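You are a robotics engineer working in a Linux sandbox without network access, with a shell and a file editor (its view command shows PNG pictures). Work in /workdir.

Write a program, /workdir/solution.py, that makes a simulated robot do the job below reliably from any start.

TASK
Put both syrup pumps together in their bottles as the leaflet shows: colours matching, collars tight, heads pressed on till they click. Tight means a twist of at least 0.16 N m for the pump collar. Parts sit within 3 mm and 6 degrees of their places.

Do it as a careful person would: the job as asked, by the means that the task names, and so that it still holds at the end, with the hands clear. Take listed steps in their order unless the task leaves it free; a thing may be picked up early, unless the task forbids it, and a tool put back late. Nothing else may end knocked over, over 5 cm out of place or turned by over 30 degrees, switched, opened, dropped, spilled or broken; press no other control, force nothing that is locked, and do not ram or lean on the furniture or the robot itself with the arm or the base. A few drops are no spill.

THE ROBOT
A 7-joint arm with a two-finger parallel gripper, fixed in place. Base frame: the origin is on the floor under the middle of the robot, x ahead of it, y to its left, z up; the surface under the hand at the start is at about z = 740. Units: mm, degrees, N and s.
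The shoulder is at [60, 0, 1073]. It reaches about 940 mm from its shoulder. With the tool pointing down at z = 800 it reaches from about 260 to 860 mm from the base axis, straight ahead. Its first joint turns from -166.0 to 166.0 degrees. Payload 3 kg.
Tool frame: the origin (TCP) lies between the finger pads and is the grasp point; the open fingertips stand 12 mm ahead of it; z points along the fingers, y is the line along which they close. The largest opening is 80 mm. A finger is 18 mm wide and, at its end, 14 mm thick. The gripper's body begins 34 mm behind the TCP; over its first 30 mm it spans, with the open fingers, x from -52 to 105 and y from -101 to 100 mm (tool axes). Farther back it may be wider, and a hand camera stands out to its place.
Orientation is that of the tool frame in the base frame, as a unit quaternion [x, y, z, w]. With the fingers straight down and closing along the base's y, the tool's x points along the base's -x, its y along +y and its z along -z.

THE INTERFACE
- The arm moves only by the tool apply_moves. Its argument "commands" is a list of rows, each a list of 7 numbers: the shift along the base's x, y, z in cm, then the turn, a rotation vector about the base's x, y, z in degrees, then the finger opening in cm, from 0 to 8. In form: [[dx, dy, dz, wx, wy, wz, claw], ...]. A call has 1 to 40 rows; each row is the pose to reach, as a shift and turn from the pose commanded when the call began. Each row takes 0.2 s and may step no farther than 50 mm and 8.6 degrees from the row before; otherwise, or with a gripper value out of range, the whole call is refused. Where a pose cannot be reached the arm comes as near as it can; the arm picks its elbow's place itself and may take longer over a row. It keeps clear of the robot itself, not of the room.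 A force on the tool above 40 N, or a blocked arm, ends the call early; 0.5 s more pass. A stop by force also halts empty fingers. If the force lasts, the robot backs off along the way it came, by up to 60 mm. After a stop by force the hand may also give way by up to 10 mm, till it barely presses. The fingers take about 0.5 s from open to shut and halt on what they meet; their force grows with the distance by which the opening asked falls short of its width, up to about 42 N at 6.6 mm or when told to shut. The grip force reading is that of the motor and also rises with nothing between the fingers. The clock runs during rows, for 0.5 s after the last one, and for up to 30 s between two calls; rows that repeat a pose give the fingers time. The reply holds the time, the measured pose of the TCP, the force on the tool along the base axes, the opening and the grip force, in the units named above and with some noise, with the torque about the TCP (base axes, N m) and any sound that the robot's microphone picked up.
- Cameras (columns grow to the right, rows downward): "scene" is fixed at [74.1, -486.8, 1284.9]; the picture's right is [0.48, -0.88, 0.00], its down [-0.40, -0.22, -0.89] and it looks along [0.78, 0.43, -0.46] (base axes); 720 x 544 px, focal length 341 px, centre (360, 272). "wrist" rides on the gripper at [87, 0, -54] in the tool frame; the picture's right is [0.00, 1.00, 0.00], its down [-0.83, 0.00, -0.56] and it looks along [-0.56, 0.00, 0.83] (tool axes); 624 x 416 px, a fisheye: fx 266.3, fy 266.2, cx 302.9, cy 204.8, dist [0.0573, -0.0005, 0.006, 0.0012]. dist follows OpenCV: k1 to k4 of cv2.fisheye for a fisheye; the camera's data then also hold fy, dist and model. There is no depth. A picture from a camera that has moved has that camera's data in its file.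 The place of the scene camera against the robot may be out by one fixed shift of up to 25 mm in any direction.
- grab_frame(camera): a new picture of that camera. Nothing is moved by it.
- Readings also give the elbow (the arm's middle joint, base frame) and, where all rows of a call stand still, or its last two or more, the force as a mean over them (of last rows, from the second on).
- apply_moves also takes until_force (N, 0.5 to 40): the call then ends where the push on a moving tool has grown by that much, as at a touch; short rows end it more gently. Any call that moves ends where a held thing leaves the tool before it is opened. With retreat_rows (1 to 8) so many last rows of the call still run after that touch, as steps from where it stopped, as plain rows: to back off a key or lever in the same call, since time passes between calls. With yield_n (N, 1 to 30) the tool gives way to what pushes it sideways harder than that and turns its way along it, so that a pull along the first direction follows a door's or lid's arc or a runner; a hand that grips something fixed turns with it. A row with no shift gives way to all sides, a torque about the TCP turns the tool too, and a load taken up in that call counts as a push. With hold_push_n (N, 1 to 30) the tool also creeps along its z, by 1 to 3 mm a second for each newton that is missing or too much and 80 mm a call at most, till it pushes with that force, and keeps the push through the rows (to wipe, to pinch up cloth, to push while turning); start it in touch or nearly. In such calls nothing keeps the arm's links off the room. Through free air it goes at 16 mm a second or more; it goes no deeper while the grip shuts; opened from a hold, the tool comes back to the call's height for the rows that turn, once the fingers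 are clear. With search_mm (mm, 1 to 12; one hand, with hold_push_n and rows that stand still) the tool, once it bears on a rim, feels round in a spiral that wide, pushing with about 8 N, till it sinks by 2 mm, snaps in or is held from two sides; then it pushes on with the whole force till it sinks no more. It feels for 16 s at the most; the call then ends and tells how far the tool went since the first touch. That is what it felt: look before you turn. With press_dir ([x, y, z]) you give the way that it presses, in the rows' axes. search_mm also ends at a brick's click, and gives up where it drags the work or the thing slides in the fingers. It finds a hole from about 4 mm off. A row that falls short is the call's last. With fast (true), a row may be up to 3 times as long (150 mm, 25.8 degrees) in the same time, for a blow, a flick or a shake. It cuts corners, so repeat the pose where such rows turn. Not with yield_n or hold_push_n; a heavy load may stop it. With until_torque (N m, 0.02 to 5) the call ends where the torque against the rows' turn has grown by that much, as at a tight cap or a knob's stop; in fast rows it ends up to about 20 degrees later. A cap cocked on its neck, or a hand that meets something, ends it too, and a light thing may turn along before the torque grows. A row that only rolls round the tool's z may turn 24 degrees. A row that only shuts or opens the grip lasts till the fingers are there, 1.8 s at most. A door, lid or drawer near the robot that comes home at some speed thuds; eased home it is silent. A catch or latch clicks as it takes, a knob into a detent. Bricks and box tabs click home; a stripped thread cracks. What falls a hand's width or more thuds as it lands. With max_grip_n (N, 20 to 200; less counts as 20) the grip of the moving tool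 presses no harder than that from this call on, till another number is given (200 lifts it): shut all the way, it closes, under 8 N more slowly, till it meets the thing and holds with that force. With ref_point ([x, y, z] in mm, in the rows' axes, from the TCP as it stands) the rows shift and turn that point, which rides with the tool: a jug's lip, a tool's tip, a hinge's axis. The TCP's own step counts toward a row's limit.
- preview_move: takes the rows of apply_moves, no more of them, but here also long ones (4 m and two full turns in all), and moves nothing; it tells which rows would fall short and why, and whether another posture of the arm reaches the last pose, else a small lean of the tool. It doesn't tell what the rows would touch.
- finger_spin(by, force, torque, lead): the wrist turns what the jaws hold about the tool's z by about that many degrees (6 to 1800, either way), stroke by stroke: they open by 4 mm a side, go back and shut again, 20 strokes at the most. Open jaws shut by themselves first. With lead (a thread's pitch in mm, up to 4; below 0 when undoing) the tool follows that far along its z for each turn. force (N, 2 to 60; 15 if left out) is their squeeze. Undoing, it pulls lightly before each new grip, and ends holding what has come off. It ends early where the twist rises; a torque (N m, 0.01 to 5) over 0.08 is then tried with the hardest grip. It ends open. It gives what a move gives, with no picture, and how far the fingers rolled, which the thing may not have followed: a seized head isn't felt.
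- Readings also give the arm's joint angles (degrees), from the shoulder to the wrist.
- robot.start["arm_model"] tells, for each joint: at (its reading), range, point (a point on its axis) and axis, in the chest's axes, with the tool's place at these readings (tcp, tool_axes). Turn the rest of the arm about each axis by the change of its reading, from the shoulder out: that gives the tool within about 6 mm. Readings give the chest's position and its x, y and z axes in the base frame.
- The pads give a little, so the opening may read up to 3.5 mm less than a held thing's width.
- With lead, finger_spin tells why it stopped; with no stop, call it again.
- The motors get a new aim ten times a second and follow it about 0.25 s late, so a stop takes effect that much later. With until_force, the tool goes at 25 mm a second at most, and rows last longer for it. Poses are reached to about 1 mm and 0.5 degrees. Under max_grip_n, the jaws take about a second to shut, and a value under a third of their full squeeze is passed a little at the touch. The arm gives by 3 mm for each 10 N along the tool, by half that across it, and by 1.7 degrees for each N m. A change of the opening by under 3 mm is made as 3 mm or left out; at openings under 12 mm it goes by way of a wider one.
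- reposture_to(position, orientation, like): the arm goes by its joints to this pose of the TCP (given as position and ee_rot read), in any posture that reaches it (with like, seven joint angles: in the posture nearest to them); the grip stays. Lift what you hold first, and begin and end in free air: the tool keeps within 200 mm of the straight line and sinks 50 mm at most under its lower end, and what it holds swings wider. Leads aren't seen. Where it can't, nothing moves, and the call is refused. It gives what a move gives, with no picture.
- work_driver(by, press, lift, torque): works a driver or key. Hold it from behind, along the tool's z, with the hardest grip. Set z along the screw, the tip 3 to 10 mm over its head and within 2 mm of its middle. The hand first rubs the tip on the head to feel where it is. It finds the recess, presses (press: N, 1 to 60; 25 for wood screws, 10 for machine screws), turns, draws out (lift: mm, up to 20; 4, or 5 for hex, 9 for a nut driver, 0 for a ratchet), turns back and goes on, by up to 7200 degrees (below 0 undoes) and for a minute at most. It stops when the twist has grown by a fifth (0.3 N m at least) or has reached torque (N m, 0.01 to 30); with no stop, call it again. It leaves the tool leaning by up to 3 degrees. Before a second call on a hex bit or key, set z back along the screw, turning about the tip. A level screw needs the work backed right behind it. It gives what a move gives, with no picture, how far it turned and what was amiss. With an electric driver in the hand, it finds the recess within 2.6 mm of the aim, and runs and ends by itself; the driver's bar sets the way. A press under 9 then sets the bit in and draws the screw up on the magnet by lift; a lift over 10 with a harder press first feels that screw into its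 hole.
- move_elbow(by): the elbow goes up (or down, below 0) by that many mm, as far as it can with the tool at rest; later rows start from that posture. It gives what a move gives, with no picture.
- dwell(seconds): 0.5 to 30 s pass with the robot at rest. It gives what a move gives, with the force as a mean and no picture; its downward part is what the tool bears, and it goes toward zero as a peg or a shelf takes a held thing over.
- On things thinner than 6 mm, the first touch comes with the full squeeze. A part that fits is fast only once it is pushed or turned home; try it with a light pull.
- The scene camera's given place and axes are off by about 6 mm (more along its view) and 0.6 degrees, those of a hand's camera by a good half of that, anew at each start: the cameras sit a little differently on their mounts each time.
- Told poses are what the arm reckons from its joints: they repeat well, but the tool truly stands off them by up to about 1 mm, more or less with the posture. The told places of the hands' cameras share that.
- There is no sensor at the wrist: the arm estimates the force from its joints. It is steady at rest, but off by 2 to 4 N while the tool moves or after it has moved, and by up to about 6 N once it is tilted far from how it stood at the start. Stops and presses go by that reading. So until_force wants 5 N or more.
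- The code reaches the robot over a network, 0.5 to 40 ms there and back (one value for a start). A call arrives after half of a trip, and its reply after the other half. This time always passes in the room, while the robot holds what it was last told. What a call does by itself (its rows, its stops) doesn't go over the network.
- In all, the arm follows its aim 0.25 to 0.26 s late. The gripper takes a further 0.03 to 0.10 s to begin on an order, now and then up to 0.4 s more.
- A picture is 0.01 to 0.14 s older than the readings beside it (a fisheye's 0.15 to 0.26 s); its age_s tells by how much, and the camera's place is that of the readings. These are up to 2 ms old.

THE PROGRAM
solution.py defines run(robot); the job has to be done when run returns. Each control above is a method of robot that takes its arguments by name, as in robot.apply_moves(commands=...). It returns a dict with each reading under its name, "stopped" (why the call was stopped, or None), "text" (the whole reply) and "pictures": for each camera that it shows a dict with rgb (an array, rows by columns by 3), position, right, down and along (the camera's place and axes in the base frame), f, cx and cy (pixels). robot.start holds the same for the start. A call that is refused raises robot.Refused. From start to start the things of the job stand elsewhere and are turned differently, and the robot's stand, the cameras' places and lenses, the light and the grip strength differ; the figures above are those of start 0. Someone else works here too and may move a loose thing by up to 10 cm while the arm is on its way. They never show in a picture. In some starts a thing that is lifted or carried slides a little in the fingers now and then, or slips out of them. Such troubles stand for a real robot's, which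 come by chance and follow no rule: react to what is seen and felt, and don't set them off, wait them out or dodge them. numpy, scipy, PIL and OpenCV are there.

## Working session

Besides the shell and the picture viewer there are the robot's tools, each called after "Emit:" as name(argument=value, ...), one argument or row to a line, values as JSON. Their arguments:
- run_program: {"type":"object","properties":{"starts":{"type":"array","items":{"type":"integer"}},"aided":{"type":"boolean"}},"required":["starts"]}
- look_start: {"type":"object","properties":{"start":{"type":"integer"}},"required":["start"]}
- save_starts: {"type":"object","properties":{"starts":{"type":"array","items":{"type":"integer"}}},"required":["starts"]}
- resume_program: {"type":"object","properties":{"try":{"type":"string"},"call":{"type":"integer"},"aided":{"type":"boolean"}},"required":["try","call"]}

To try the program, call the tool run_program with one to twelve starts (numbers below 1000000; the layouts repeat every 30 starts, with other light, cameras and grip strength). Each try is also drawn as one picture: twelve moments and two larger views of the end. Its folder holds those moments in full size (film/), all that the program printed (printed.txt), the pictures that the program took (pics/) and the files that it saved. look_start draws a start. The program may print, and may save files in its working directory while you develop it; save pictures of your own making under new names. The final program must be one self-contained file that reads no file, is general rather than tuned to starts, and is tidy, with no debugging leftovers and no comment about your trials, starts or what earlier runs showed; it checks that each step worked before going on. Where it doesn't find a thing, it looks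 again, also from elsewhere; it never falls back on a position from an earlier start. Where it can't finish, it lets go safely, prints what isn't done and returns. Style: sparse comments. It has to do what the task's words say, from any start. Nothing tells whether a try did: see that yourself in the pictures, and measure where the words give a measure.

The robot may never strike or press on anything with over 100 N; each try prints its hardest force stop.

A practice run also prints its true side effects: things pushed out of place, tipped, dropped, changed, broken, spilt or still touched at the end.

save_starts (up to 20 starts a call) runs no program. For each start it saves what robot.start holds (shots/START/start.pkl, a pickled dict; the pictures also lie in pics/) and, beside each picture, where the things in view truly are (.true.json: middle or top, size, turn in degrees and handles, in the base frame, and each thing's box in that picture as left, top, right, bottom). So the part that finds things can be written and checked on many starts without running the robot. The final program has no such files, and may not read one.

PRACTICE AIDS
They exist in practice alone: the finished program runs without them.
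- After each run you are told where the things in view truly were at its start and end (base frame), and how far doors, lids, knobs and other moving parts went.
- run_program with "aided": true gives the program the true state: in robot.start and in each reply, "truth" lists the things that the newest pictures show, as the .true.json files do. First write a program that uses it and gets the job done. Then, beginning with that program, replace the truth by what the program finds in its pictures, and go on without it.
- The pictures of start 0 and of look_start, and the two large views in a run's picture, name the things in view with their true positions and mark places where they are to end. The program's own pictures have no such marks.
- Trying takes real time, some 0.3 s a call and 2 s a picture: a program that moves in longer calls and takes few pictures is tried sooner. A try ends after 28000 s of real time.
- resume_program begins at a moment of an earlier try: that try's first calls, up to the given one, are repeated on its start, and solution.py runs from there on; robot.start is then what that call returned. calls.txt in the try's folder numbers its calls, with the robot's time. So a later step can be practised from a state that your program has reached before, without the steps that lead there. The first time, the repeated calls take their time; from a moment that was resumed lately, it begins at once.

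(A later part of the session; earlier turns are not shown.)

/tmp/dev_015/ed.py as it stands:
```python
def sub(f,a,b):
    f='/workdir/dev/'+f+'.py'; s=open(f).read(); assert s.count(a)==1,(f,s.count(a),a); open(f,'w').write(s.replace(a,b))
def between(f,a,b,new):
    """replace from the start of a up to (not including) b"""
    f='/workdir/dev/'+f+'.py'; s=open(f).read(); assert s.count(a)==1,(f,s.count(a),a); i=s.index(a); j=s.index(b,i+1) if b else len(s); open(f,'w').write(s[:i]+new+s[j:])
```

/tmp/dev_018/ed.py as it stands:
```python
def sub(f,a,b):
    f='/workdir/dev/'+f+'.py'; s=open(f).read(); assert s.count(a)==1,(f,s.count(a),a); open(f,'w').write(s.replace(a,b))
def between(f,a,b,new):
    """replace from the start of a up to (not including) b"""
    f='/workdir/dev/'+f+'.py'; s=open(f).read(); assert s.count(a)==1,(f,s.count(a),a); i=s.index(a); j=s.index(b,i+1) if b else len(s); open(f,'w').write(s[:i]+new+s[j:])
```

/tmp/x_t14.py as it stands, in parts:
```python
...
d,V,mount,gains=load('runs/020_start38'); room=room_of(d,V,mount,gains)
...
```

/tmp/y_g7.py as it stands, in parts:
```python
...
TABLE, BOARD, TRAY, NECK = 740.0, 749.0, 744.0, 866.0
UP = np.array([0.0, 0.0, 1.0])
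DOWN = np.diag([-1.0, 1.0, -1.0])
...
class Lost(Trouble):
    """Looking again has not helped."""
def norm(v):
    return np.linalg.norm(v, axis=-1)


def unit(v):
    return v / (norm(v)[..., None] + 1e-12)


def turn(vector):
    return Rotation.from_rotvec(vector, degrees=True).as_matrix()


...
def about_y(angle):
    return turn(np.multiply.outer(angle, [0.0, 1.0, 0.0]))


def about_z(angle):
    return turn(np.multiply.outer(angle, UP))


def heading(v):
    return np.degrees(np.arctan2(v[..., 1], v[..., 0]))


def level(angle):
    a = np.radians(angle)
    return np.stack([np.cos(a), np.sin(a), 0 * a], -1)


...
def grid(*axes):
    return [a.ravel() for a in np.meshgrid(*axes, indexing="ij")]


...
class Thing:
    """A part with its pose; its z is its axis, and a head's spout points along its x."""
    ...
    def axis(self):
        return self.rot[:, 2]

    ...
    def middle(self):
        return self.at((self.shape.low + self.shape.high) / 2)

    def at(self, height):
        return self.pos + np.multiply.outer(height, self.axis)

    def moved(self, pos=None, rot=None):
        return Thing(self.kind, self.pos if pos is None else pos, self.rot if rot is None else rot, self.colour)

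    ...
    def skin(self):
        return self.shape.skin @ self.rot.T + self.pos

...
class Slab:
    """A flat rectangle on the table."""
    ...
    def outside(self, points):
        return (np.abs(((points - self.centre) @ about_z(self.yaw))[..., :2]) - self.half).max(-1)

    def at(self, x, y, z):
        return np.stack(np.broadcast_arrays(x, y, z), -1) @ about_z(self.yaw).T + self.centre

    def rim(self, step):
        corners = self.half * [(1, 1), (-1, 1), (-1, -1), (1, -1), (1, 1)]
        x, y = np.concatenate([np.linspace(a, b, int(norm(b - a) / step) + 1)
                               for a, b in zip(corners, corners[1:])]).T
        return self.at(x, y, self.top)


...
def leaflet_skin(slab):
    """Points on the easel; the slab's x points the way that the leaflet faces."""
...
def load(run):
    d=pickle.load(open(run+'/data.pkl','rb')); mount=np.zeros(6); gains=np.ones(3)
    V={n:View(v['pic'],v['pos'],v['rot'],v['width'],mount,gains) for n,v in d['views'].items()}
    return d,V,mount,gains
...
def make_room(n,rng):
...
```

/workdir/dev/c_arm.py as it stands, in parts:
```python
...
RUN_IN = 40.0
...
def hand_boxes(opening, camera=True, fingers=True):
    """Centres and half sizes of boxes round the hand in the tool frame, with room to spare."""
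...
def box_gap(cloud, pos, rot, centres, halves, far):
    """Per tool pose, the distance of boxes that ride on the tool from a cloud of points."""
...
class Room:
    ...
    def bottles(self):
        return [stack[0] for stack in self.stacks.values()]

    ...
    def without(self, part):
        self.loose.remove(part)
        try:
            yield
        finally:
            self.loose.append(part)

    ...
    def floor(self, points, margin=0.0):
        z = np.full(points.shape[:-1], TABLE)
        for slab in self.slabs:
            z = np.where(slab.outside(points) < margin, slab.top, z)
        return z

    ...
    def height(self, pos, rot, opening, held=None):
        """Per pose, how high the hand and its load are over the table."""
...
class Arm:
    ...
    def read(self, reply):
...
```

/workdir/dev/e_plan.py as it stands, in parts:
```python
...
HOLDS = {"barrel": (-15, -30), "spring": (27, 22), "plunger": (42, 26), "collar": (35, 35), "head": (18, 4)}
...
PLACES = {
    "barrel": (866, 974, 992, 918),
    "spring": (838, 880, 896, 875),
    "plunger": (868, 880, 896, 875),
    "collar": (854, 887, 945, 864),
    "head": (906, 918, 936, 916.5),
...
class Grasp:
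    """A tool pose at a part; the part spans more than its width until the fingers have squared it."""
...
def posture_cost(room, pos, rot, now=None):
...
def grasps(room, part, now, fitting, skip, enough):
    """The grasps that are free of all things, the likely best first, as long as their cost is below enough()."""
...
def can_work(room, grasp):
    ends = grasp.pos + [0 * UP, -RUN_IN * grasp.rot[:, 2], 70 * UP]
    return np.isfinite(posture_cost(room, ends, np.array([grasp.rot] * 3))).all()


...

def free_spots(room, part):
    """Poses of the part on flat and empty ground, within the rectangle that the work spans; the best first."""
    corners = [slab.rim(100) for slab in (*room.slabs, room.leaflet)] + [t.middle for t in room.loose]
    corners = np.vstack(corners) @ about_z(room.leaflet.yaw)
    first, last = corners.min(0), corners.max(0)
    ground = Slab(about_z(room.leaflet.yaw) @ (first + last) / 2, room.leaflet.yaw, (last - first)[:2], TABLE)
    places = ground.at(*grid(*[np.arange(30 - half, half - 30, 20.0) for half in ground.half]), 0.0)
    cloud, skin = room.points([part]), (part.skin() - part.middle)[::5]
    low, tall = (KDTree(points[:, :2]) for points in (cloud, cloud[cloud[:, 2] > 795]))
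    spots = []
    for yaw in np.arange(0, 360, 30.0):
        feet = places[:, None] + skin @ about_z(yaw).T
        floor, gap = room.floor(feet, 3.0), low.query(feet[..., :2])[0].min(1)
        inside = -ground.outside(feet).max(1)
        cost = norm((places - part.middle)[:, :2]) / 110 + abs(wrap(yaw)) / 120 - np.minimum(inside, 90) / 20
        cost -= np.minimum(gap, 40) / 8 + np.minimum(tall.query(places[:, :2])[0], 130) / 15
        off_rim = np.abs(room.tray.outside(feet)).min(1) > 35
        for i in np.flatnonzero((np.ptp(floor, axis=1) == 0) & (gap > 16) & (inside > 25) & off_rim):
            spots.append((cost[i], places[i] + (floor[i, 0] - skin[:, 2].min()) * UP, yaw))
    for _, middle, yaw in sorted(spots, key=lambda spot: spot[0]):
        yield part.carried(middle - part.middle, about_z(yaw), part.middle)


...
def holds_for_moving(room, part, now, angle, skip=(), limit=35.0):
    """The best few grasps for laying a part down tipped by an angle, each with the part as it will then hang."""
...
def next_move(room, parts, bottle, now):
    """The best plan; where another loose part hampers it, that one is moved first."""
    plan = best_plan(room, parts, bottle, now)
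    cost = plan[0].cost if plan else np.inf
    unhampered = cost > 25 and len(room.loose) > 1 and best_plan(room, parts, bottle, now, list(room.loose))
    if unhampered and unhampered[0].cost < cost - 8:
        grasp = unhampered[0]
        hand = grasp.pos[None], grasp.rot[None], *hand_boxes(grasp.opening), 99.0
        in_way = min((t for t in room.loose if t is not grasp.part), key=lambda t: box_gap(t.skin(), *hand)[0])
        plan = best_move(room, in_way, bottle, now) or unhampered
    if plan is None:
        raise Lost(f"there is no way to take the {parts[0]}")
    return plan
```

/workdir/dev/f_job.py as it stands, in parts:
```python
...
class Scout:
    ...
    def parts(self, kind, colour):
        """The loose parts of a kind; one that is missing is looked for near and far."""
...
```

```bash
cd /workdir; cat dev/y.sh dev/g7.py dev/g3.py dev/z_log.py dev/mk.sh dev/fin.py dev/mkroom.py; ls; ls -d */027* 2>/dev/null | head -20
```

```text
#!/bin/bash
cd /workdir; (cat dev/a_base.py dev/b_things.py dev/c_arm.py dev/d_view.py dev/d_wfind.py dev/e_plan.py dev/off.py; sed '/^if sys.argv\[1:\]:/,$d' dev/g3.py; cat dev/$1.py) > /tmp/y_$1.py; n=$1; shift; OMP_NUM_THREADS=1 python /tmp/y_$n.py "$@"
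# planner test with next_move: y.sh g7 seed count (random scatter) | y.sh g7 seed layouts
rng=np.random.default_rng(int(sys.argv[1])); q=np.array([0,20,0,100,0,60,0.]); stat={}
def scatter(room,rng):
    room.loose=[]
    for k,x in (('barrel',80),('spring',-5),('plunger',-90)):
        for y,col in ((-50,'red'),(50,'green')):
            while True:
                c=room.board.at(x,y,0.)+level(rng.uniform(0,360))*rng.uniform(25,115)
                ly=k=='barrel' or rng.random()<0.25
                p=Thing(k,[0,0,0],about_z(rng.uniform(0,360))@about_y({'barrel':85,'spring':90,'plunger':93}[k]) if ly else None,col if k=='plunger' else None); p=p.moved(c-p.middle)
                sk=p.skin(); p=p.moved(p.pos+UP*(room.floor(sk)-sk[:,2]).max())
                if not ly and np.ptp(room.floor(sk))>0: continue
                if KDTree(np.vstack([x.skin()[:,:2] for x in room.things]+[leaflet_skin(room.leaflet)[:,:2]])).query(p.skin()[:,:2])[0].min()>4 and all(norm((p.middle-h.pos)[:2])>20 for h in room.holders): break
            room.loose.append(p)
lay=sys.argv[2].startswith('range')
for it in (eval(sys.argv[2]) if lay else range(int(sys.argv[2]))):
    n=it if lay else rng.choice([i for i in range(30) if i!=19])
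    if n==19: continue
    room=make_room(n,rng); o='%2d'%n
    if not lay: scatter(room,rng)
    for kind,colour in list(itertools.product(PLACES,('red','green')))[:10 if lay else 6]:
        t=time.time(); b=room.stacks[colour][0]; r='ok'
        for k in range(6):
            parts=[p for p in room.loose if p.kind==kind and p.colour in(None,colour)]
            if not parts: o+=' -'; break
            try: g,e=next_move(room,parts,b,q)
            except Lost:
                p=parts[0]; r='fail'; o+=' FAIL'+kind[0]+str(((p.middle-room.board.centre)@about_z(room.board.yaw))[:2].round())+'r%d'%norm(p.middle[:2])+'LS'[int(p.axis[2]>.7)]
                pickle.dump((room,p,b),open('/tmp/fail_%s_%d_%s.pkl'%(sys.argv[1],it,kind),'wb')); room.loose.remove(p); break
            room.loose.remove(g.part)
            if e is None: o+=' %s%d'%(kind[0],g.cost); break
            room.loose.append(e.part); o+=' MOVE%s%d'%(g.part.kind[0],g.cost); r='move'
        stat[kind,r]=stat.get((kind,r),0)+1
        room.stacks[colour].append(Thing(kind,[*b.pos[:2],PLACES[kind][0]],b.rot))
        if time.time()-t>12: o+='(%ds)'%(time.time()-t)
    if 'FAIL' in o or 'MOVE' in o or 's)' in o: print(it,o,flush=True)
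print(stat)
import glob
VERB="-v" in sys.argv
def log(*a):
    if VERB: print(*a)
def layout(n):
    T={}
    for f in glob.glob(f'shots/{n}/pics/*.true.json'):
        j=json.load(open(f)); j=j if isinstance(j,list) else j.get('things',j)
        for t in j: T[(t['name'],tuple(t['centre']))]=t
    return lambda k:[t for t in T.values() if k in t['name']]
def make_room(n,rng):
    g=layout(n); room=Room(pickle.load(open(f'shots/{n}/start.pkl','rb')))
    st=g('stand')[0]; room.set_stand(bottles_at(st['centre'],st['yaw']))
    yaw=(g('leaflet') or g('board') or g('tray'))[0]['yaw']; f=level(yaw-90); s=level(yaw)
    c0=np.array(st['centre'])*[1,1,0]
    if g('board'): bc=g('board')[0]['centre']
    else:
        P=[np.array(t['centre'])+f*o for k,o in(('barrel',80),('spring',-5),('plunger',-90)) for t in g(k)]
        best=-1e9
        for _ in range(300):
            c=np.mean(P,0)+rng.normal(0,25,3); H=holders(Slab(c,yaw+90,(300,280),BOARD))
            gap=min(norm((np.array(t['centre'])-h.pos)[:2])-(30 if 'barrel' in k else 24) for k in('barrel','spring','plunger') for t in g(k) for h in H)
            gap=min(gap,8)-norm((c-np.mean(P,0))[:2])/20
            if gap>best: best,bc=gap,c
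    room.set_board(Slab(bc,yaw+90,(300,280),BOARD))
    tc=g('tray')[0]['centre'] if g('tray') else (np.mean([t['centre'] for t in g('collar')],0)-60*f if len(g('collar'))==2 else c0+s*290*np.sign((c0-bc)@s))
    room.tray=Slab(tc,yaw+90,(300,280),TRAY)
    lc=g('leaflet')[0]['centre'] if g('leaflet') else c0-300*f
    room.leaflet=Slab(lc,yaw-90,(193,420),1005)
    for k in('barrel','spring','plunger'):
        for j,t in enumerate(g(k)):
            col=('red' if 'red' in t['name'] else 'green') if k=='plunger' else None
            opts=[]
            for sg in rng.permutation([-90,90]):
                p=Thing(k,[0,0,0],about_z(t['yaw']+sg)@about_y(min(t['tilt'],180-t['tilt'])) if t['tilt']>30 else None,col); p=p.moved(np.array(t['centre'])-p.middle)
                sk=p.skin(); p=p.moved(p.pos+UP*(room.floor(sk)-sk[:,2]).max()) if not g('board') else p
                opts.append((min(3,KDTree(np.vstack([x.skin() for x in room.things])).query(p.skin())[0].min()),-len(opts),p))
            room.loose.append(max(opts)[2])
    for y,col in((-50,'red'),(50,'green')):
        room.loose.append(Thing('collar',room.tray.at(-60.,y,TRAY)))
        room.loose.append(Thing('head',room.tray.at(70.,y,TRAY),about_z(yaw-90),col))
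    return room
if sys.argv[1:]:
  q=np.array([0,20,0,100,0,60,0.])
  for n in eval(sys.argv[1]):
    if n==19: continue
    room=make_room(n,np.random.default_rng(int(sys.argv[2])*100+n)); o='%2d'%n
    for kind,colour in itertools.product(PLACES,('red','green')):
        t=time.time(); parts=[p for p in room.loose if p.kind==kind and p.colour in(None,colour)]; b=room.stacks[colour][0]
        G=[(best_grasp(room,p,b,q),p) for p in parts]; G=[x for x in G if x[0]]
        if G:
            gr,p=min(G,key=lambda x:x[0].cost); o+=' %s%2d/%3d'%(kind[0],gr.cost,gr.lean)+('^' if kind=='barrel' and (gr.pos-p.pos)@p.axis>0 else ' ')
        elif parts:
            M=[(best_move(room,p,b,q),p) for p in parts]; M=[x for x in M if x[0]]
            if M: (gr,e),p=M[0]; o+=' MOVE%d,h%d'%(gr.cost,(gr.pos-p.pos)@p.axis)
            else: p=parts[0]; o+=' FAIL'+kind[0]+str(((p.middle-room.board.centre)@about_z(room.board.yaw))[:2].round())
        else: p=None; o+=' -       '
        if p: room.loose.remove(p)
        room.stacks[colour].append(Thing(kind,[*b.pos[:2],PLACES[kind][0]],b.rot)); 
        if time.time()-t>4: o+='(%ds)'%(time.time()-t)
    print(o,flush=True)


import pickle, traceback, sys
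np.set_printoptions(precision=1, suppress=True, linewidth=220)
LOG, VIEWS, TRUTH, CALLS, T0 = [], [], [], [0], time.time()
def log(*a): LOG.append(' '.join('%.1f' % x if isinstance(x, (float, np.floating)) else str(x) for x in a))
def log_view(view, reply):
    if reply.get('truth') is not None: TRUTH[:] = reply['truth']
    VIEWS.append(dict(pic=view.lens, pos=view.pos, rot=view.rot, width=view.width, truth=list(TRUTH))); log('  view', len(VIEWS) - 1, 'real %.0f' % (time.time() - T0))
def truth_of(p):
    c = p.middle + (15 * p.rot[:, 0] if p.kind == 'head' else 0)
    T = [t for t in TRUTH if p.kind in t['name'] and (p.colour or '') in t['name']]
    if not T: return ''
    t = min(T, key=lambda t: norm(c - t['centre'])); return 'err %s tilt %s yaw %s' % (c - t['centre'], t['tilt'], t['yaw'])
def log_held(p): VIEWS[-1]['held'] = (p.kind, p.pos, p.rot, p.colour)
ROOMS = []
def log_room(scout):
    r = scout.room; sl = lambda s: (s.centre, s.yaw, s.half * 2, s.top)
    ROOMS.append(dict(mount=scout.mount.copy(), gains=scout.gains.copy(), stand=stand_pose(r.bottles), board=sl(r.board), tray=sl(r.tray), leaflet=sl(r.leaflet), loose=[(t.kind, t.pos, t.rot, t.colour) for t in r.loose]))
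class Counted:
    def __init__(s, r): s.r = r
    def __getattr__(s, n):
        f = getattr(s.r, n)
        if n in ('start', 'Refused'): return f
        def g(**k):
            CALLS[0] += 1; return f(**k)
        return g
_run = run
def run(robot):
    try: _run(Counted(robot))
    except BaseException:
        log(traceback.format_exc()); print(traceback.format_exc()[-900:])
    open('log.txt', 'w').write('\n'.join(LOG)); pickle.dump(dict(views=dict(enumerate(VIEWS)), start=robot.start, rooms=ROOMS), open('data.pkl', 'wb'))
    print('\n'.join(l[:110] for l in LOG if any(k in l[:12] for k in ('TROUBLE', 'DROP', 'MEND', 'MOVE', 'SEARCH', 'INJECT'))), 'real %.0f' % (time.time() - T0))
#!/bin/bash
cd /workdir; cat dev/a_base.py dev/b_things.py dev/c_arm.py dev/d_view.py dev/d_wfind.py dev/e_plan.py dev/f_job.py dev/z_log.py $1 > solution.py; python -c "import solution" && rm -rf __pycache__; wc -l solution.py
# builds the final solution.py without logging
import re
src=''.join(open('/workdir/dev/%s.py'%m).read().rstrip('\n')+'\n\n\n' for m in 'a_base b_things c_arm d_view d_wfind e_plan f_job'.split())
out=[l for l in src.split('\n') if not re.match(r'\s*(if best: )?log(_view|_room|_held)?\(',l)]
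s='\n'.join(out).rstrip('\n')+'\n'
s=s.replace("best, limit, grasp.lean = grasp, grasp.cost, lean","best, limit = grasp, grasp.cost")
s=s.replace("""        reply = arm.robot.grab_frame(camera="wrist")
        view = View(reply["pictures"]["wrist"], arm.pos, arm.rot, arm.width, self.mount, self.gains)
        return view
""","""        picture = arm.robot.grab_frame(camera="wrist")["pictures"]["wrist"]
        return View(picture, arm.pos, arm.rot, arm.width, self.mount, self.gains)
""")
s=re.sub(r'\n{4,}','\n\n\n',s)
open('/workdir/solution.py','w').write(s)
# prints code that presets a job's room from a logged run: python dev/mkroom.py 012_start7
import pickle,sys,numpy as np
r=pickle.load(open('runs/'+sys.argv[1]+'/data.pkl','rb'))['rooms'][0]
def L(x): return [L(y) for y in x] if isinstance(x,(tuple,list)) else np.round(x,4).tolist() if isinstance(x,(np.ndarray,np.floating)) else x
print('R=',{k:L(v) for k,v in r.items()})
print('''def preset(job):
    room=job.room; job.scout.mount[:]=R['mount']; job.scout.gains[:]=R['gains']; job.scout.calibrated=True
    room.set_stand(bottles_at(*R['stand'])); room.set_board(Slab(*R['board'])); room.tray=Slab(*R['tray']); room.leaflet=Slab(*R['leaflet'])
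    room.loose=[Thing(*t) for t in R['loose']]''')
all.txt
dev
dev_old
m0.jpg
m1.jpg
m2.jpg
m3.jpg
m4.jpg
pics
runs
shots
solution.py
start0
v.jpg
v.png
v1.jpg
runs/027_start103
runs/027_start76
runs/027_start77
runs/027_start78
runs/027_start80
runs/027_start81
runs/027_start82
runs/027_start84
runs/027_start85
runs/027_start86
runs/027_start87
runs/027_start99
```

```bash
cd /workdir; ls runs | wc -l; for d in runs/01[6-9]* runs/02[0-2]*; do n=$(grep -c "^DROP" $d/log.txt 2>/dev/null); [ "$n" != "0" ] && [ -n "$n" ] && { echo "$d $n"; grep -A0 -E "^DROP|^TROUBLE" $d/log.txt | cut -c1-150; }; done; nproc; cat dev/off.py
```

```text
114
runs/016_start1 3
DROP stopped in row 7: the held thing left the tool; the commanded pose is now the measured one [695.2  -8.5 919.5] 0.0
TROUBLE the barrel slipped out
--
DROP stopped in row 7: the held thing left the tool; the commanded pose is now the measured one [750.   61.4 930.3] 0.0
TROUBLE the spring slipped out
--
DROP stopped in row 9: the held thing left the tool; the commanded pose is now the measured one [771.3 165.9 985.1] 0.0
--
TROUBLE the red plunger is not on its bottle
runs/017_start12 6
DROP None [667.5 -76.4 906.6] 0.0
--
TROUBLE the green head has shifted
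--
DROP None [532.8  67.6 971.7] 0.0
--
DROP None [564.8   1.2 948.7] 0.0
--
TROUBLE the fingers met something beside the red head
--
TROUBLE the green head has shifted
--
DROP None [ 677.7 -181.3  949.2] 0.0
--
DROP None [ 578.5 -180.9  948.2] 0.0
--
DROP None [504.5 -18.  977.3] 0.0
runs/017_start14 5
DROP None [706.9 187.9 963.4] 0.0
--
DROP None [ 614.3  131.7 1002.6] 0.0
--
DROP None [730.7 125.  953. ] 0.0
--
DROP None [721.3  72.2 978. ] 0.0
--
TROUBLE a place is out of reach
--
DROP None [666.2 500.8 940.2] 0.0
runs/017_start15 8
DROP None [608.4  17.9 986.8] 0.0
--
DROP None [687.9  47.2 960.1] 0.0
--
DROP None [645.5  45.9 936.3] 0.0
--
DROP None [676.6 141.9 919.5] 0.0
--
DROP None [630.4 264.4 934.7] 0.0
--
TROUBLE a place is out of reach
--
DROP None [446.1 365.8 977. ] 0.0
--
DROP None [514.7 338.9 961.5] 0.0
--
TROUBLE a place is out of reach
--
DROP None [744.8 295.9 961. ] 0.0
runs/017_start3 2
DROP None [593.2  24.8 983.1] 0.0
--
TROUBLE the green head is no longer where it was
--
TROUBLE the collar is no longer where it was
--
DROP None [605.   43.9 971.9] 0.0
runs/018_start12 1
DROP None [ 580.5 -228.7  858.9] 0.0
TROUBLE the collar slipped out
runs/018_start15 2
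DROP None [670.3 328.9 859.4] 0.0
TROUBLE the collar slipped out
--
DROP None [540.6 329.6 842.1] 0.0
TROUBLE the red head slipped out
runs/018_start17 2
DROP None [ 777.3 -169.1  858.9] 0.0
TROUBLE the collar slipped out
--
DROP None [685.4 -77.6 841.9] 0.0
TROUBLE the green head slipped out
runs/018_start3 1
DROP None [540.2 379.7 842.1] 0.0
TROUBLE the red head slipped out
--
TROUBLE the red head is not on its bottle
runs/018_start5 1
DROP None [720.  380.  859.4] 0.0
TROUBLE the collar slipped out
runs/018_start9 2
DROP stopped in row 6: the held thing left the tool; the commanded pose is now the measured one [ 785.7 -123.7  917.5] 0.0
TROUBLE the spring slipped out
--
DROP stopped in row 4: the held thing left the tool; the commanded pose is now the measured one [814.6 -68.8 918.4] 0.0
TROUBLE the red plunger slipped out
runs/019_start23 1
DROP stopped in row 10: the held thing left the tool; the commanded pose is now the measured one [ 575.1 -316.   906.4] 0.0
TROUBLE the barrel slipped out
runs/020_start37 1
DROP stopped in row 4: the held thing left the tool; the commanded pose is now the measured one [ 763.5 -101.   851.8] 0.0
TROUBLE the green plunger slipped out
runs/020_start55 1
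DROP stopped in row 4: the held thing left the tool; the commanded pose is now the measured one [ 661.5 -254.5  845.3] 0.0
TROUBLE the spring slipped out
runs/021_start38 1
DROP stopped in row 6: the held thing left the tool; the commanded pose is now the measured one [717.2 181.9 883.2] 0.0
TROUBLE the spring slipped out
runs/021_start47 1
DROP stopped in row 6: the held thing left the tool; the commanded pose is now the measured one [ 294.2 -528.   914.1] 0.0
TROUBLE the spring slipped out
runs/022_start58 1
DROP stopped in row 20: the held thing left the tool; the commanded pose is now the measured one [705.2 -18.5 932.8] 0.0
TROUBLE the spring slipped out
runs/022_start71 2
DROP stopped in row 14: the held thing left the tool; the commanded pose is now the measured one [687.6  -9.7 944.6] 0.0
--
DROP stopped in row 6: the held thing left the tool; the commanded pose is now the measured one [ 390.4 -307.4  807.2] 0.0
TROUBLE the barrel slipped out
2
# offline helpers
import pickle,time,sys,json
np.set_printoptions(precision=1, suppress=True, linewidth=200)
def log(*a): print(*a)
def load(run):
    d=pickle.load(open(run+'/data.pkl','rb')); mount=np.zeros(6); gains=np.ones(3)
    V={n:View(v['pic'],v['pos'],v['rot'],v['width'],mount,gains) for n,v in d['views'].items()}
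    return d,V,mount,gains
def overlay(view,things,extra=None,mask=None,crop=None,size=380,name=''):
    im=view.rgb[:,:,::-1].copy()
    if mask is not None: im[~mask]=im[~mask]*0.5+np.array([100,0,60])
    U=[]
    for t in things:
        l,n,sh,ou=(a[0] for a in t.shape.contour(((view.eye-t.pos)@t.rot)[None],2.5))
        U.append(view.project(l[sh]@t.rot.T+t.pos))
    if extra is not None: U.append(view.project(extra))
    M=np.array([[-1.,0,623],[0,-1,415]]); wh=(624,416)
    if crop is not None:
        c=view.project(crop[0]); h=crop[1]*266/norm(crop[0]-view.eye); sc=size/2/h
        M=np.array([[-sc,0,size/2+sc*c[0]],[0,-sc,size/2+sc*c[1]]]); wh=(size,size)
    im=cv2.warpAffine(im,M,wh,flags=cv2.INTER_CUBIC)
    for q in (np.vstack(U)@M[:,:2].T+M[:,2] if U else []):
        if abs(q).max()<2000: cv2.circle(im,(int(q[0]*16),int(q[1]*16)),12,(255,0,255),-1,cv2.LINE_AA,4)
    cv2.putText(im,name,(3,15),0,.5,(0,255,255)); return im
def sheet(ims,nc,f='/workdir/v.jpg'):
    ims=list(ims)
    while len(ims)%nc: ims.append(ims[0]*0)
    cv2.imwrite(f,np.vstack([np.hstack(ims[i:i+nc]) for i in range(0,len(ims),nc)]),[1,90])
def room_of(d,V,mount,gains,k=0,loose=True):
    r=d['rooms'][k]; mount[:]=r['mount']; gains[:]=r['gains']; room=Room(d['start'])
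    room.set_stand(bottles_at(*r['stand'])); room.set_board(Slab(*r['board'])); room.tray=Slab(*r['tray']); room.leaflet=Slab(*r['leaflet'])
    if loose: room.loose=[Thing(*t) for t in r['loose']]
    return room
def truths(d,i,kind): return [t for t in d['views'][i]['truth'] if kind in t['name']]
```

```bash
cd /workdir; ls runs/027_start86 runs/027_start86/pics | head -30; cat runs/027_start86/printed.txt; wc -l runs/027_start86/calls.txt; sed -n 60,130p runs/027_start86/calls.txt | cut -c1-170
```

```text
runs/027_start86:
calls.txt
film
film.png
pics
printed.txt
solution.py

runs/027_start86/pics:
000_scene.json
000_scene.png
000_wrist.json
000_wrist.png
003_wrist.json
003_wrist.png
006_wrist.json
006_wrist.png
008_wrist.json
008_wrist.png
011_wrist.json
011_wrist.png
013_wrist.json
013_wrist.png
016_wrist.json
016_wrist.png
019_wrist.json
019_wrist.png
021_wrist.json
021_wrist.png
024_wrist.json
Stopped because there is no way to take the barrel. Not done: barrel (green bottle), spring (red bottle), spring (green bottle), plunger (red bottle), plunger (green bottle), collar (red bottle), collar (green bottle), head (red bottle), head (green bottle).
78 runs/027_start86/calls.txt
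60 143.2 s apply_moves
61 144.5 s apply_moves
62 150.7 s apply_moves
63 151.9 s reposture_to
64 152.8 s apply_moves
65 153.0 s grab_frame
66 154.9 s apply_moves
67 158.4 s apply_moves
68 163.1 s apply_moves
69 164.2 s apply_moves
70 165.5 s apply_moves
71 169.4 s apply_moves
72 169.6 s grab_frame
73 172.8 s apply_moves
74 172.9 s grab_frame
75 176.2 s apply_moves
76 176.4 s grab_frame
77 191.2 s apply_moves
78 192.3 s apply_moves
```

```bash
cd /workdir; cat > dev/g12.py <<'EOF'
# parts dropped near the stand: y.sh g12 seed count kinds
rng=np.random.default_rng(int(sys.argv[1])); q=np.array([0,20,0,100,0,60,0.]); stat={}
KINDS=sys.argv[3].split(',') if sys.argv[3:] else list(PLACES)
def drop(room,rng,k):
    while True:
        b=room.bottles[rng.integers(2)]
        c=b.pos*[1,1,0]+level(rng.uniform(0,360))*rng.uniform(50,140)
        tilt={'barrel':85,'spring':90,'plunger':93,'collar':rng.choice([0,90,180]),'head':rng.choice([0,90,180])}[k]
        p=Thing(k,[0,0,0],about_z(rng.uniform(0,360))@about_y(tilt)@about_z(90*(k=='head' and tilt==90)),'red' if k in('plunger','head') else None); p=p.moved(c-p.middle)
        sk=p.skin(); p=p.moved(p.pos+UP*(room.floor(sk)-sk[:,2]).max())
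        if KDTree(np.vstack([x.skin()[:,:2] for x in room.things]+[leaflet_skin(room.leaflet)[:,:2]])).query(p.skin()[:,:2])[0].min()>2 and all(norm((p.skin()-h.pos)[:,:2]).min()>44.5 for h in room.bottles): return p
for it in range(int(sys.argv[2])):
    n=rng.choice([i for i in range(30) if i!=19]); kind=KINDS[it%len(KINDS)]
    room=make_room(n,rng); order=list(PLACES)
    for k in order[:order.index(kind)]:
        room.loose=[t for t in room.loose if t.kind!=k]
        for c,s in room.stacks.items(): s.append(Thing(k,[*s[0].pos[:2],PLACES[k][0]],s[0].rot))
    same=[t for t in room.loose if t.kind==kind]; room.loose=[t for t in room.loose if t.kind!=kind]
    p=drop(room,rng,kind); room.loose.append(p); b=room.stacks['red'][0]; t=time.time(); o=''
    where=((p.middle-room.plate.centre)@about_z(room.plate.yaw))[:2].round(); gap=min(norm((p.skin()-h.pos)[:,:2]).min()-44.3 for h in room.bottles)
    try:
        g,e=next_move(room,[p],b,q); r='ok' if e is None else 'move'; o='%.0f'%g.cost
    except Lost:
        r='fail'; pickle.dump((room,p,b),open('/tmp/drop_%s_%d.pkl'%(sys.argv[1],it),'wb'))
    stat[kind,r]=stat.get((kind,r),0)+1
    print(it,n,kind,r,o,where,'gap %.0f'%gap,'ax',(p.axis@about_z(room.plate.yaw)).round(1),'r%d'%norm(p.middle[:2]),'%.0fs'%(time.time()-t),flush=True)
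print(stat)
EOF
(timeout 560 dev/y.sh g12 1 60 > /tmp/g12_1.txt &  timeout 560 dev/y.sh g12 2 60 > /tmp/g12_2.txt; wait); cat /tmp/g12_1.txt /tmp/g12_2.txt | grep -E "fail|\{" | sort -k3,3
```

```text
{('barrel', 'ok'): 7, ('spring', 'ok'): 9, ('plunger', 'move'): 3, ('collar', 'ok'): 8, ('head', 'move'): 6, ('plunger', 'ok'): 6, ('head', 'fail'): 3, ('barrel', 'move'): 4, ('plunger', 'fail'): 3, ('spring', 'fail'): 1, ('head', 'ok'): 3, ('collar', 'move'): 3, ('collar', 'fail'): 1, ('barrel', 'fail'): 1, ('spring', 'move'): 2}
40 4 barrel fail  [ 16. -63.] gap 4 ax [ 1.  -0.   0.1] r759 27s
28 28 collar fail  [-143.   14.] gap 16 ax [ 0. -0. -1.] r531 10s
33 6 collar fail  [ -4. -48.] gap 9 ax [-0.  0. -1.] r618 13s
38 13 collar fail  [-144.   26.] gap 15 ax [-0.5  0.9  0. ] r467 14s
24 10 head fail  [144.  33.] gap 8 ax [ 0. -0. -1.] r486 19s
44 2 head fail  [109.  61.] gap 13 ax [-0.  1.  0.] r635 4s
9 1 head fail  [-72. -79.] gap 20 ax [ 0.3 -1.   0. ] r831 4s
12 11 plunger fail  [85. 69.] gap 17 ax [ 1.  -0.  -0.1] r796 7s
17 5 plunger fail  [-11.  49.] gap 5 ax [ 1.  -0.1 -0.1] r720 15s
2 5 plunger fail  [ 2. -7.] gap 4 ax [-0.5  0.9 -0.1] r743 11s
27 26 plunger fail  [-128.   26.] gap 17 ax [-0.  -1.  -0.1] r526 6s
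32 2 plunger fail  [132.  -2.] gap 11 ax [ 0.4 -0.9 -0.1] r614 10s
16 11 spring fail  [180. -44.] gap 66 ax [-1.   0.2  0. ] r925 22s
26 2 spring fail  [-125.   14.] gap 4 ax [-0.9 -0.4  0. ] r870 15s
```

```bash
cd /workdir
cat > dev/g13.py <<'EOF'
q=np.array([0,20,0,100,0,60,0.])
for f in sorted(glob.glob('/tmp/drop_*.pkl')):
    room,p,b=pickle.load(open(f,'rb')); p=[t for t in room.loose if norm(t.pos-p.pos)<.1][0]
    t=time.time(); G=list(itertools.islice(grasps(room,p,q,False,[],lambda:90),60))
    W=[g for g,_ in G if can_work(room,g)]
    where=((p.middle-room.plate.centre)@about_z(room.plate.yaw))[:2].round()
    lf=((room.leaflet.centre-room.plate.centre)@about_z(room.plate.yaw))[:2].round()
    rb=((-room.plate.centre)@about_z(room.plate.yaw))[:2].round()
    print(f[5:],p.kind,where,(p.axis@about_z(room.plate.yaw)).round(1),'leaf',lf,'robot',rb,len(G),len(W),[round(g.cost) for g in sorted(W,key=lambda g:g.cost)[:3]],'%.0fs'%(time.time()-t),flush=True)
EOF
timeout 560 dev/y.sh g13
```

```text
drop_1_2.pkl plunger [ 2. -7.] [-0.5  0.9 -0.1] leaf [294. 154.] robot [585. 454.] 0 0 [] 6s
drop_1_26.pkl spring [-125.   14.] [-0.9 -0.4  0. ] leaf [291. -56.] robot [745.  44.] 0 0 [] 8s
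drop_1_27.pkl plunger [-128.   26.] [-0.  -1.  -0.1] leaf [-305.   99.] robot [-654.   50.] 0 0 [] 3s
drop_1_28.pkl collar [-143.   14.] [ 0. -0. -1.] leaf [-301.  -71.] robot [-647. -154.] 0 0 [] 3s
drop_1_33.pkl collar [ -4. -48.] [-0.  0. -1.] leaf [ -45. -269.] robot [   0. -666.] 0 0 [] 3s
drop_2_12.pkl plunger [85. 69.] [ 1.  -0.  -0.1] leaf [-296.  174.] robot [-671.  320.] 0 0 [] 3s
drop_2_16.pkl spring [180. -44.] [-1.   0.2  0. ] leaf [-296.  174.] robot [-671.  320.] 0 0 [] 8s
drop_2_17.pkl plunger [-11.  49.] [ 1.  -0.1 -0.1] leaf [294. 154.] robot [585. 454.] 0 0 [] 6s
drop_2_24.pkl head [144.  33.] [ 0. -0. -1.] leaf [276. 102.] robot [599. 205.] 0 0 [] 10s
drop_2_32.pkl plunger [132.  -2.] [ 0.4 -0.9 -0.1] leaf [291. -56.] robot [745.  44.] 0 0 [] 4s
drop_2_38.pkl collar [-144.   26.] [-0.5  0.9  0. ] leaf [-247.  104.] robot [-572.  212.] 0 0 [] 3s
drop_2_40.pkl barrel [ 16. -63.] [ 1.  -0.   0.1] leaf [341.  88.] robot [694. 281.] 9 9 [82, 83, 83] 8s
drop_2_44.pkl head [109.  61.] [-0.  1.  0.] leaf [291. -56.] robot [745.  44.] 0 0 [] 1s
drop_2_9.pkl head [-72. -79.] [ 0.3 -1.   0. ] leaf [301.  77.] robot [650. 332.] 0 0 [] 1s
```

```bash
cd /workdir; cp -r dev /tmp/dev_027; cd dev; python - <<'EOF'
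from ed import *
sub('e_plan','''def free_spots(room, part):
    """Poses of the part on flat and empty ground, within the rectangle that the work spans; the best first."""
    corners = [slab.rim(100) for slab in (*room.slabs, room.leaflet)] + [t.middle for t in room.loose]
    corners = np.vstack(corners) @ about_z(room.leaflet.yaw)
    first, last = corners.min(0), corners.max(0)
    ground = Slab(about_z(room.leaflet.yaw) @ (first + last) / 2, room.leaflet.yaw, (last - first)[:2], TABLE)
''','''def work_area(room):
    """The rectangle that the work spans; the table reaches at least that far."""
    corners = [slab.rim(100) for slab in (*room.slabs, room.leaflet)] + [t.middle for t in room.loose]
    corners = np.vstack(corners) @ about_z(room.leaflet.yaw)
    first, last = corners.min(0), corners.max(0)
    return Slab(about_z(room.leaflet.yaw) @ (first + last) / 2, room.leaflet.yaw, (last - first)[:2], TABLE)


def free_spots(room, part):
    """Poses of the part on flat and empty ground, the best first."""
    ground = work_area(room)
''')
sub('e_plan','''    if plan is None:
        raise Lost(f"there is no way to take the {parts[0]}")
    return plan
''','''    return plan


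def ways_out(room, part):
    """Level shifts that bring a part away from the tall things and meet nothing, the best first."""
    cloud, skin, ground = room.points([part]), part.skin(), work_area(room)
    near, tall = KDTree(cloud), KDTree(cloud[cloud[:, 2] > 795, :2])
    angle, length = grid(heading(part.axis) + np.arange(0, 360, 90 if abs(part.axis[2]) < 0.7 else 20), (30, 50, 70))
    shifts, grip = length[:, None] * level(angle), part.at(HOLDS[part.kind][0])
    gain = tall.query((grip + shifts)[:, :2])[0] - tall.query(grip[:2])[0]
    for i in np.argsort(-gain)[:(gain > 3).sum()]:
        path = skin + np.linspace(0, 1, 12)[:, None, None] * shifts[i]
        gaps, floor = near.query(path)[0].min(1), room.floor(path).max(1)
        if gaps.min() > min(gaps[0], 4) - 1.5 and floor.max() <= floor[0] and ground.outside(grip + shifts[i]) < 0:
            yield shifts[i]


def pusher(room, part, shift, now):
    """The pose behind a part from which the shut fingers best push it by a shift, and their stroke."""
    way, cloud, skin, boxes = unit(shift), room.points([part]), part.skin(), hand_boxes(0)
    side, tilt, yaw, back = grid(np.arange(0, 360, 15.0), np.arange(0, 66, 13.0), np.arange(0, 360, 15.0), (13, 18, 24))
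    rot = turn(tilt[:, None] * level(side)) @ about_z(heading(way) + yaw) @ DOWN
    pos = part.middle + np.outer(((skin - part.middle) @ way).min() - back, way) - 7 * rot[:, :, 2]
    stroke = shift + np.outer(back - 12, way)
    pos[:, 2] += 1.5 - np.min([room.height(pos + t * stroke, rot, 0) for t in (0, 0.5, 1)], 0)
    tip = pos[:, 2] + 12 * rot[:, 2, 2] - 9 * np.abs(rot[:, 2, 0]) - 14 * np.abs(rot[:, 2, 1])
    cost = tilt / 15 + back / 6 + 3 * np.abs(np.sin(np.radians(2 * yaw)))
    i = np.flatnonzero((tip < part.middle[2] - 2) & ((tilt > 0) | (side == 0)))
    for points, share, out in [(cloud, t, 0) for t in (0, 1, 0.25, 0.5, 0.75)] + [(skin, 0, 0), (skin, 0, 12)] \\
            + [(cloud, t, out) for t in (0, 1) for out in (20, RUN_IN)]:
        if len(i):
            i = i[box_gap(points, pos[i] + share * stroke[i] - out * rot[i, :, 2], rot[i], *boxes, 2.0) > 1]
    for share, out in itertools.product((0, 1), (0, RUN_IN)):
        if len(i):
            cost[i] += posture_cost(room, pos[i] + share * stroke[i] - out * rot[i, :, 2], rot[i], now) / 4
            i = i[np.isfinite(cost[i])]
    if not len(i):
        return None
    best = i[cost[i].argmin()]
    return Grasp(part, pos[best], rot[best], 0), stroke[best]


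def best_push(room, parts, now):
    """For parts that no grasp gets at: a push that frees one, or at least brings it nearer to the open."""
    pushes = []
    for part in parts:
        found = ((pusher(room, part, shift, now), shift) for shift in ways_out(room, part))
        pushes += itertools.islice(((*push, shift) for push, shift in found if push), 3)
    if not pushes:
        raise Lost(f"there is no way to take the {parts[0]}")
    for start, stroke, shift in pushes:
        with room.without(start.part):
            if holds_for_moving(room, start.part.moved(start.part.pos + shift), now, 0):
                return start, stroke
    return pushes[0][:2]
''')
EOF
cd ..; cat > dev/g14.py <<'EOF'
q=np.array([0,20,0,100,0,60,0.])
FS=sorted(glob.glob('/tmp/drop_*.pkl'))
if sys.argv[1:]: FS=FS[int(sys.argv[1])::2]
for f in FS:
    room,p,b=pickle.load(open(f,'rb')); p=[t for t in room.loose if norm(t.pos-p.pos)<.1][0]
    Z=about_z(room.plate.yaw); o='%s %s %s %s'%(f[5:],p.kind,((p.middle-room.plate.centre)@Z)[:2].round(),(p.axis@Z).round(1)); t=time.time()
    for k in range(3):
        o+=' ways%d'%len(list(ways_out(room,p)))
        try: s,st=best_push(room,[p],q)
        except Lost: o+=' NOPUSH'; break
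        o+=' push%s z%s'%((st@Z)[:2].round(),(s.rot[:,2]@Z).round(1))
        room.loose.remove(p); p=p.moved(p.pos+st-4*unit(st)); sk=p.skin(); p=p.moved(p.pos+UP*(room.floor(sk)-sk[:,2]).max()); room.loose.append(p)
        if next_move(room,[p],b,q): o+=' FREE'; break
    print(o,'%.0fs'%(time.time()-t),flush=True)
EOF
sed -i 's/    try:\n        g,e=next_move/XX/' dev/g12.py; python - <<'EOF'
import re
for f in ('dev/g12.py','dev/g7.py'):
    s=open(f).read()
    s=s.replace('next_move(','nm(')
    s=s.replace('\nrng=',"\ndef nm(*a):\n    r=next_move(*a)\n    if r is None: raise Lost()\n    return r\nrng=",1)
    open(f,'w').write(s)
EOF
cp dev/g14.py dev/g14b.py; (timeout 560 dev/y.sh g14 0 & timeout 560 dev/y.sh g14b 1; wait)
```

```text
drop_1_26.pkl spring [-125.   14.] [-0.9 -0.4  0. ] ways0 NOPUSH 0s
drop_1_2.pkl plunger [ 2. -7.] [-0.5  0.9 -0.1] ways1 NOPUSH 2s
drop_1_27.pkl plunger [-128.   26.] [-0.  -1.  -0.1] ways9 NOPUSH 10s
drop_1_28.pkl collar [-143.   14.] [ 0. -0. -1.] ways17 NOPUSH 26s
drop_2_12.pkl plunger [85. 69.] [ 1.  -0.  -0.1] ways5 push[76. -1.] z[ 0.  -0.6 -0.8] FREE 11s
drop_1_33.pkl collar [ -4. -48.] [-0.  0. -1.] ways17 NOPUSH 28s
drop_2_17.pkl plunger [-11.  49.] [ 1.  -0.1 -0.1] ways3 NOPUSH 5s
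drop_2_16.pkl spring [180. -44.] [-1.   0.2  0. ] ways2 NOPUSH 3s
drop_2_32.pkl plunger [132.  -2.] [ 0.4 -0.9 -0.1] ways5 NOPUSH 6s
drop_2_40.pkl barrel [ 16. -63.] [ 1.  -0.   0.1] ways6 push[-56.   2.] z[ 0.   0.6 -0.8] FREE 12s
drop_2_9.pkl head [-72. -79.] [ 0.3 -1.   0. ] ways2 NOPUSH 3s
drop_2_24.pkl head [144.  33.] [ 0. -0. -1.] ways15 NOPUSH 22s
drop_2_38.pkl collar [-144.   26.] [-0.5  0.9  0. ] ways0 NOPUSH 0s
drop_2_44.pkl head [109.  61.] [-0.  1.  0.] ways4 NOPUSH 7s
```

```bash
cd /workdir; mkdir -p /tmp/old_drops; mv /tmp/drop_*.pkl /tmp/old_drops/; python - <<'EOF'
s=open('dev/g12.py').read()
s=s.replace("        sk=p.skin(); p=p.moved(p.pos+UP*(room.floor(sk)-sk[:,2]).max())\n","""        if EDGE:
            side=rng.choice([0,180,90,270],p=[1/6,1/6,1/3,1/3]); n=level(room.plate.yaw+side); e=level(room.plate.yaw+side+90); hn,he=(120,60) if side%180==0 else (60,120)
            p=Thing(k,[0,0,0],about_z(heading(e)+180*rng.integers(2)+rng.normal(0,5))@about_y(tilt),p.colour); p=p.moved(room.plate.centre+e*rng.uniform(-he,he)-p.middle)
            p=p.moved(p.pos+n*(hn+0.3-((p.skin()-room.plate.centre)@n).min()))
        sk=p.skin(); p=p.moved(p.pos+UP*(room.floor(sk)-sk[:,2]).max())
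""").replace("def drop(","EDGE=int(sys.argv[1])>=10\ndef drop(")
open('dev/g12.py','w').write(s)
EOF
cp dev/g12.py dev/g12b.py; (timeout 570 dev/y.sh g12 11 75 barrel,spring,plunger > /tmp/g12_1.txt &  timeout 570 dev/y.sh g12b 12 75 barrel,spring,plunger > /tmp/g12_2.txt; wait); cat /tmp/g12_1.txt /tmp/g12_2.txt | grep -E "fail|\{" | sort -k3,3; cat /tmp/g12_?.txt | wc -l
```

```text
{('barrel', 'fail'): 6, ('spring', 'move'): 10, ('plunger', 'fail'): 9, ('barrel', 'move'): 11, ('spring', 'fail'): 11, ('barrel', 'ok'): 8, ('plunger', 'move'): 14, ('spring', 'ok'): 4, ('plunger', 'ok'): 2}
{('barrel', 'fail'): 7, ('spring', 'fail'): 12, ('plunger', 'move'): 9, ('barrel', 'ok'): 4, ('plunger', 'fail'): 13, ('barrel', 'move'): 14, ('spring', 'ok'): 6, ('spring', 'move'): 7, ('plunger', 'ok'): 3}
0 17 barrel fail  [ 10. -76.] gap 16 ax [ 1.  -0.   0.1] r748 17s
0 3 barrel fail  [ -3. -78.] gap 18 ax [1.  0.  0.1] r644 14s
15 24 barrel fail  [-32. -72.] gap 20 ax [ 1.  -0.1  0.1] r578 17s
18 10 barrel fail  [ -2. -75.] gap 17 ax [-1.  -0.   0.1] r663 19s
24 5 barrel fail  [-86. -73.] gap 19 ax [ 1.  -0.1  0.1] r853 21s
27 5 barrel fail  [-20. -80.] gap 23 ax [1.  0.1 0.1] r807 18s
36 29 barrel fail  [ 34. -74.] gap 25 ax [-1.  -0.   0.1] r678 19s
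45 1 barrel fail  [-31. -75.] gap 27 ax [ 1.  -0.   0.1] r793 14s
48 23 barrel fail  [20. 75.] gap 16 ax [1.  0.  0.1] r639 16s
48 29 barrel fail  [ 46. -72.] gap 19 ax [-1.  -0.1  0.1] r690 13s
57 25 barrel fail  [-39.  79.] gap 27 ax [ 1.  -0.1  0.1] r573 16s
60 24 barrel fail  [ 12. -80.] gap 16 ax [1.  0.1 0.1] r557 14s
66 11 barrel fail  [ 2. 82.] gap 17 ax [ 1.  -0.1  0.1] r713 14s
11 26 plunger fail  [-131.  -12.] gap 15 ax [-0.1 -1.  -0.1] r526 7s
14 1 plunger fail  [-30. -73.] gap 17 ax [ 1.  -0.2 -0.1] r791 7s
17 2 plunger fail  [-129.  -56.] gap 25 ax [-0.   1.  -0.1] r879 19s
17 8 plunger fail  [-129.   34.] gap 15 ax [-0.   1.  -0.1] r826 6s
2 18 plunger fail  [-39. -70.] gap 16 ax [-1.   0.2 -0.1] r707 7s
20 5 plunger fail  [-69. -70.] gap 19 ax [ 1.  -0.1 -0.1] r838 7s
26 13 plunger fail  [-106.   68.] gap 19 ax [-1.  -0.  -0.1] r487 9s
41 4 plunger fail  [131.   9.] gap 15 ax [ 0.1  1.  -0.1] r624 8s
44 5 plunger fail  [-129.  -45.] gap 21 ax [ 0.1 -1.  -0.1] r871 12s
47 15 plunger fail  [ 37. -70.] gap 16 ax [-1.  -0.1 -0.1] r703 5s
5 13 plunger fail  [-130.   42.] gap 22 ax [-0.1 -1.  -0.1] r474 6s
5 20 plunger fail  [128.  50.] gap 19 ax [ 0.   1.  -0.1] r473 6s
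50 1 plunger fail  [-89. -71.] gap 23 ax [ 1.  -0.1 -0.1] r841 8s
50 14 plunger fail  [129.   7.] gap 15 ax [ 0.   1.  -0.1] r575 5s
56 18 plunger fail  [102. -71.] gap 18 ax [ 1.  -0.1 -0.1] r839 11s
62 17 plunger fail  [-22. -68.] gap 19 ax [-1.   0.  -0.1] r766 6s
62 24 plunger fail  [128.  23.] gap 15 ax [-0.  -1.  -0.1] r639 4s
65 27 plunger fail  [-55. -70.] gap 17 ax [ 1.  -0.1 -0.1] r613 6s
68 14 plunger fail  [108.  68.] gap 20 ax [ 1.  -0.1 -0.1] r547 7s
68 27 plunger fail  [-58. -68.] gap 18 ax [-1.   0.  -0.1] r610 6s
74 14 plunger fail  [-128.   -6.] gap 15 ax [ 0.1 -1.  -0.1] r778 5s
74 21 plunger fail  [63. 69.] gap 17 ax [ 1.   0.  -0.1] r722 5s
1 25 spring fail  [-49. -69.] gap 18 ax [-1.  -0.1  0. ] r717 5s
10 27 spring fail  [-130.  -47.] gap 26 ax [-0.2  1.   0. ] r542 4s
22 7 spring fail  [-89.  72.] gap 25 ax [1.  0.3 0. ] r621 5s
22 9 spring fail  [-128.   49.] gap 24 ax [0. 1. 0.] r884 11s
25 1 spring fail  [-27. -68.] gap 19 ax [ 1. -0.  0.] r786 5s
25 27 spring fail  [-129.  -54.] gap 26 ax [0. 1. 0.] r542 5s
31 2 spring fail  [-128.   -9.] gap 14 ax [-0. -1.  0.] r874 4s
34 5 spring fail  [-131.  -18.] gap 19 ax [ 0.2 -1.   0. ] r857 5s
34 6 spring fail  [131.   5.] gap 16 ax [-0.2  1.   0. ] r682 6s
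37 27 spring fail  [-75.  68.] gap 17 ax [-1. -0.  0.] r624 4s
37 29 spring fail  [92. 68.] gap 18 ax [-1. -0.  0.] r796 6s
4 11 spring fail  [ 83. -68.] gap 16 ax [-1.  0.  0.] r847 4s
4 5 spring fail  [-58. -68.] gap 16 ax [1. 0. 0.] r828 5s
40 10 spring fail  [-129.  -23.] gap 17 ax [ 0.1 -1.   0. ] r763 6s
43 25 spring fail  [-61. -69.] gap 17 ax [-1.  -0.1  0. ] r716 6s
46 2 spring fail  [130. -25.] gap 18 ax [-0.1 -1.   0. ] r618 4s
49 21 spring fail  [129.  -5.] gap 16 ax [-0.1 -1.   0. ] r667 3s
52 2 spring fail  [-75. -70.] gap 20 ax [-1.   0.2  0. ] r827 4s
58 6 spring fail  [-29. -69.] gap 19 ax [-1.   0.1  0. ] r597 6s
7 18 spring fail  [ 77. -69.] gap 17 ax [-1.  -0.1  0. ] r814 5s
70 23 spring fail  [129.   1.] gap 15 ax [0.1 1.  0. ] r547 4s
70 7 spring fail  [129.  19.] gap 16 ax [ 0.1 -1.   0. ] r624 5s
73 3 spring fail  [129.  32.] gap 17 ax [-0. -1.  0.] r786 5s
152
```

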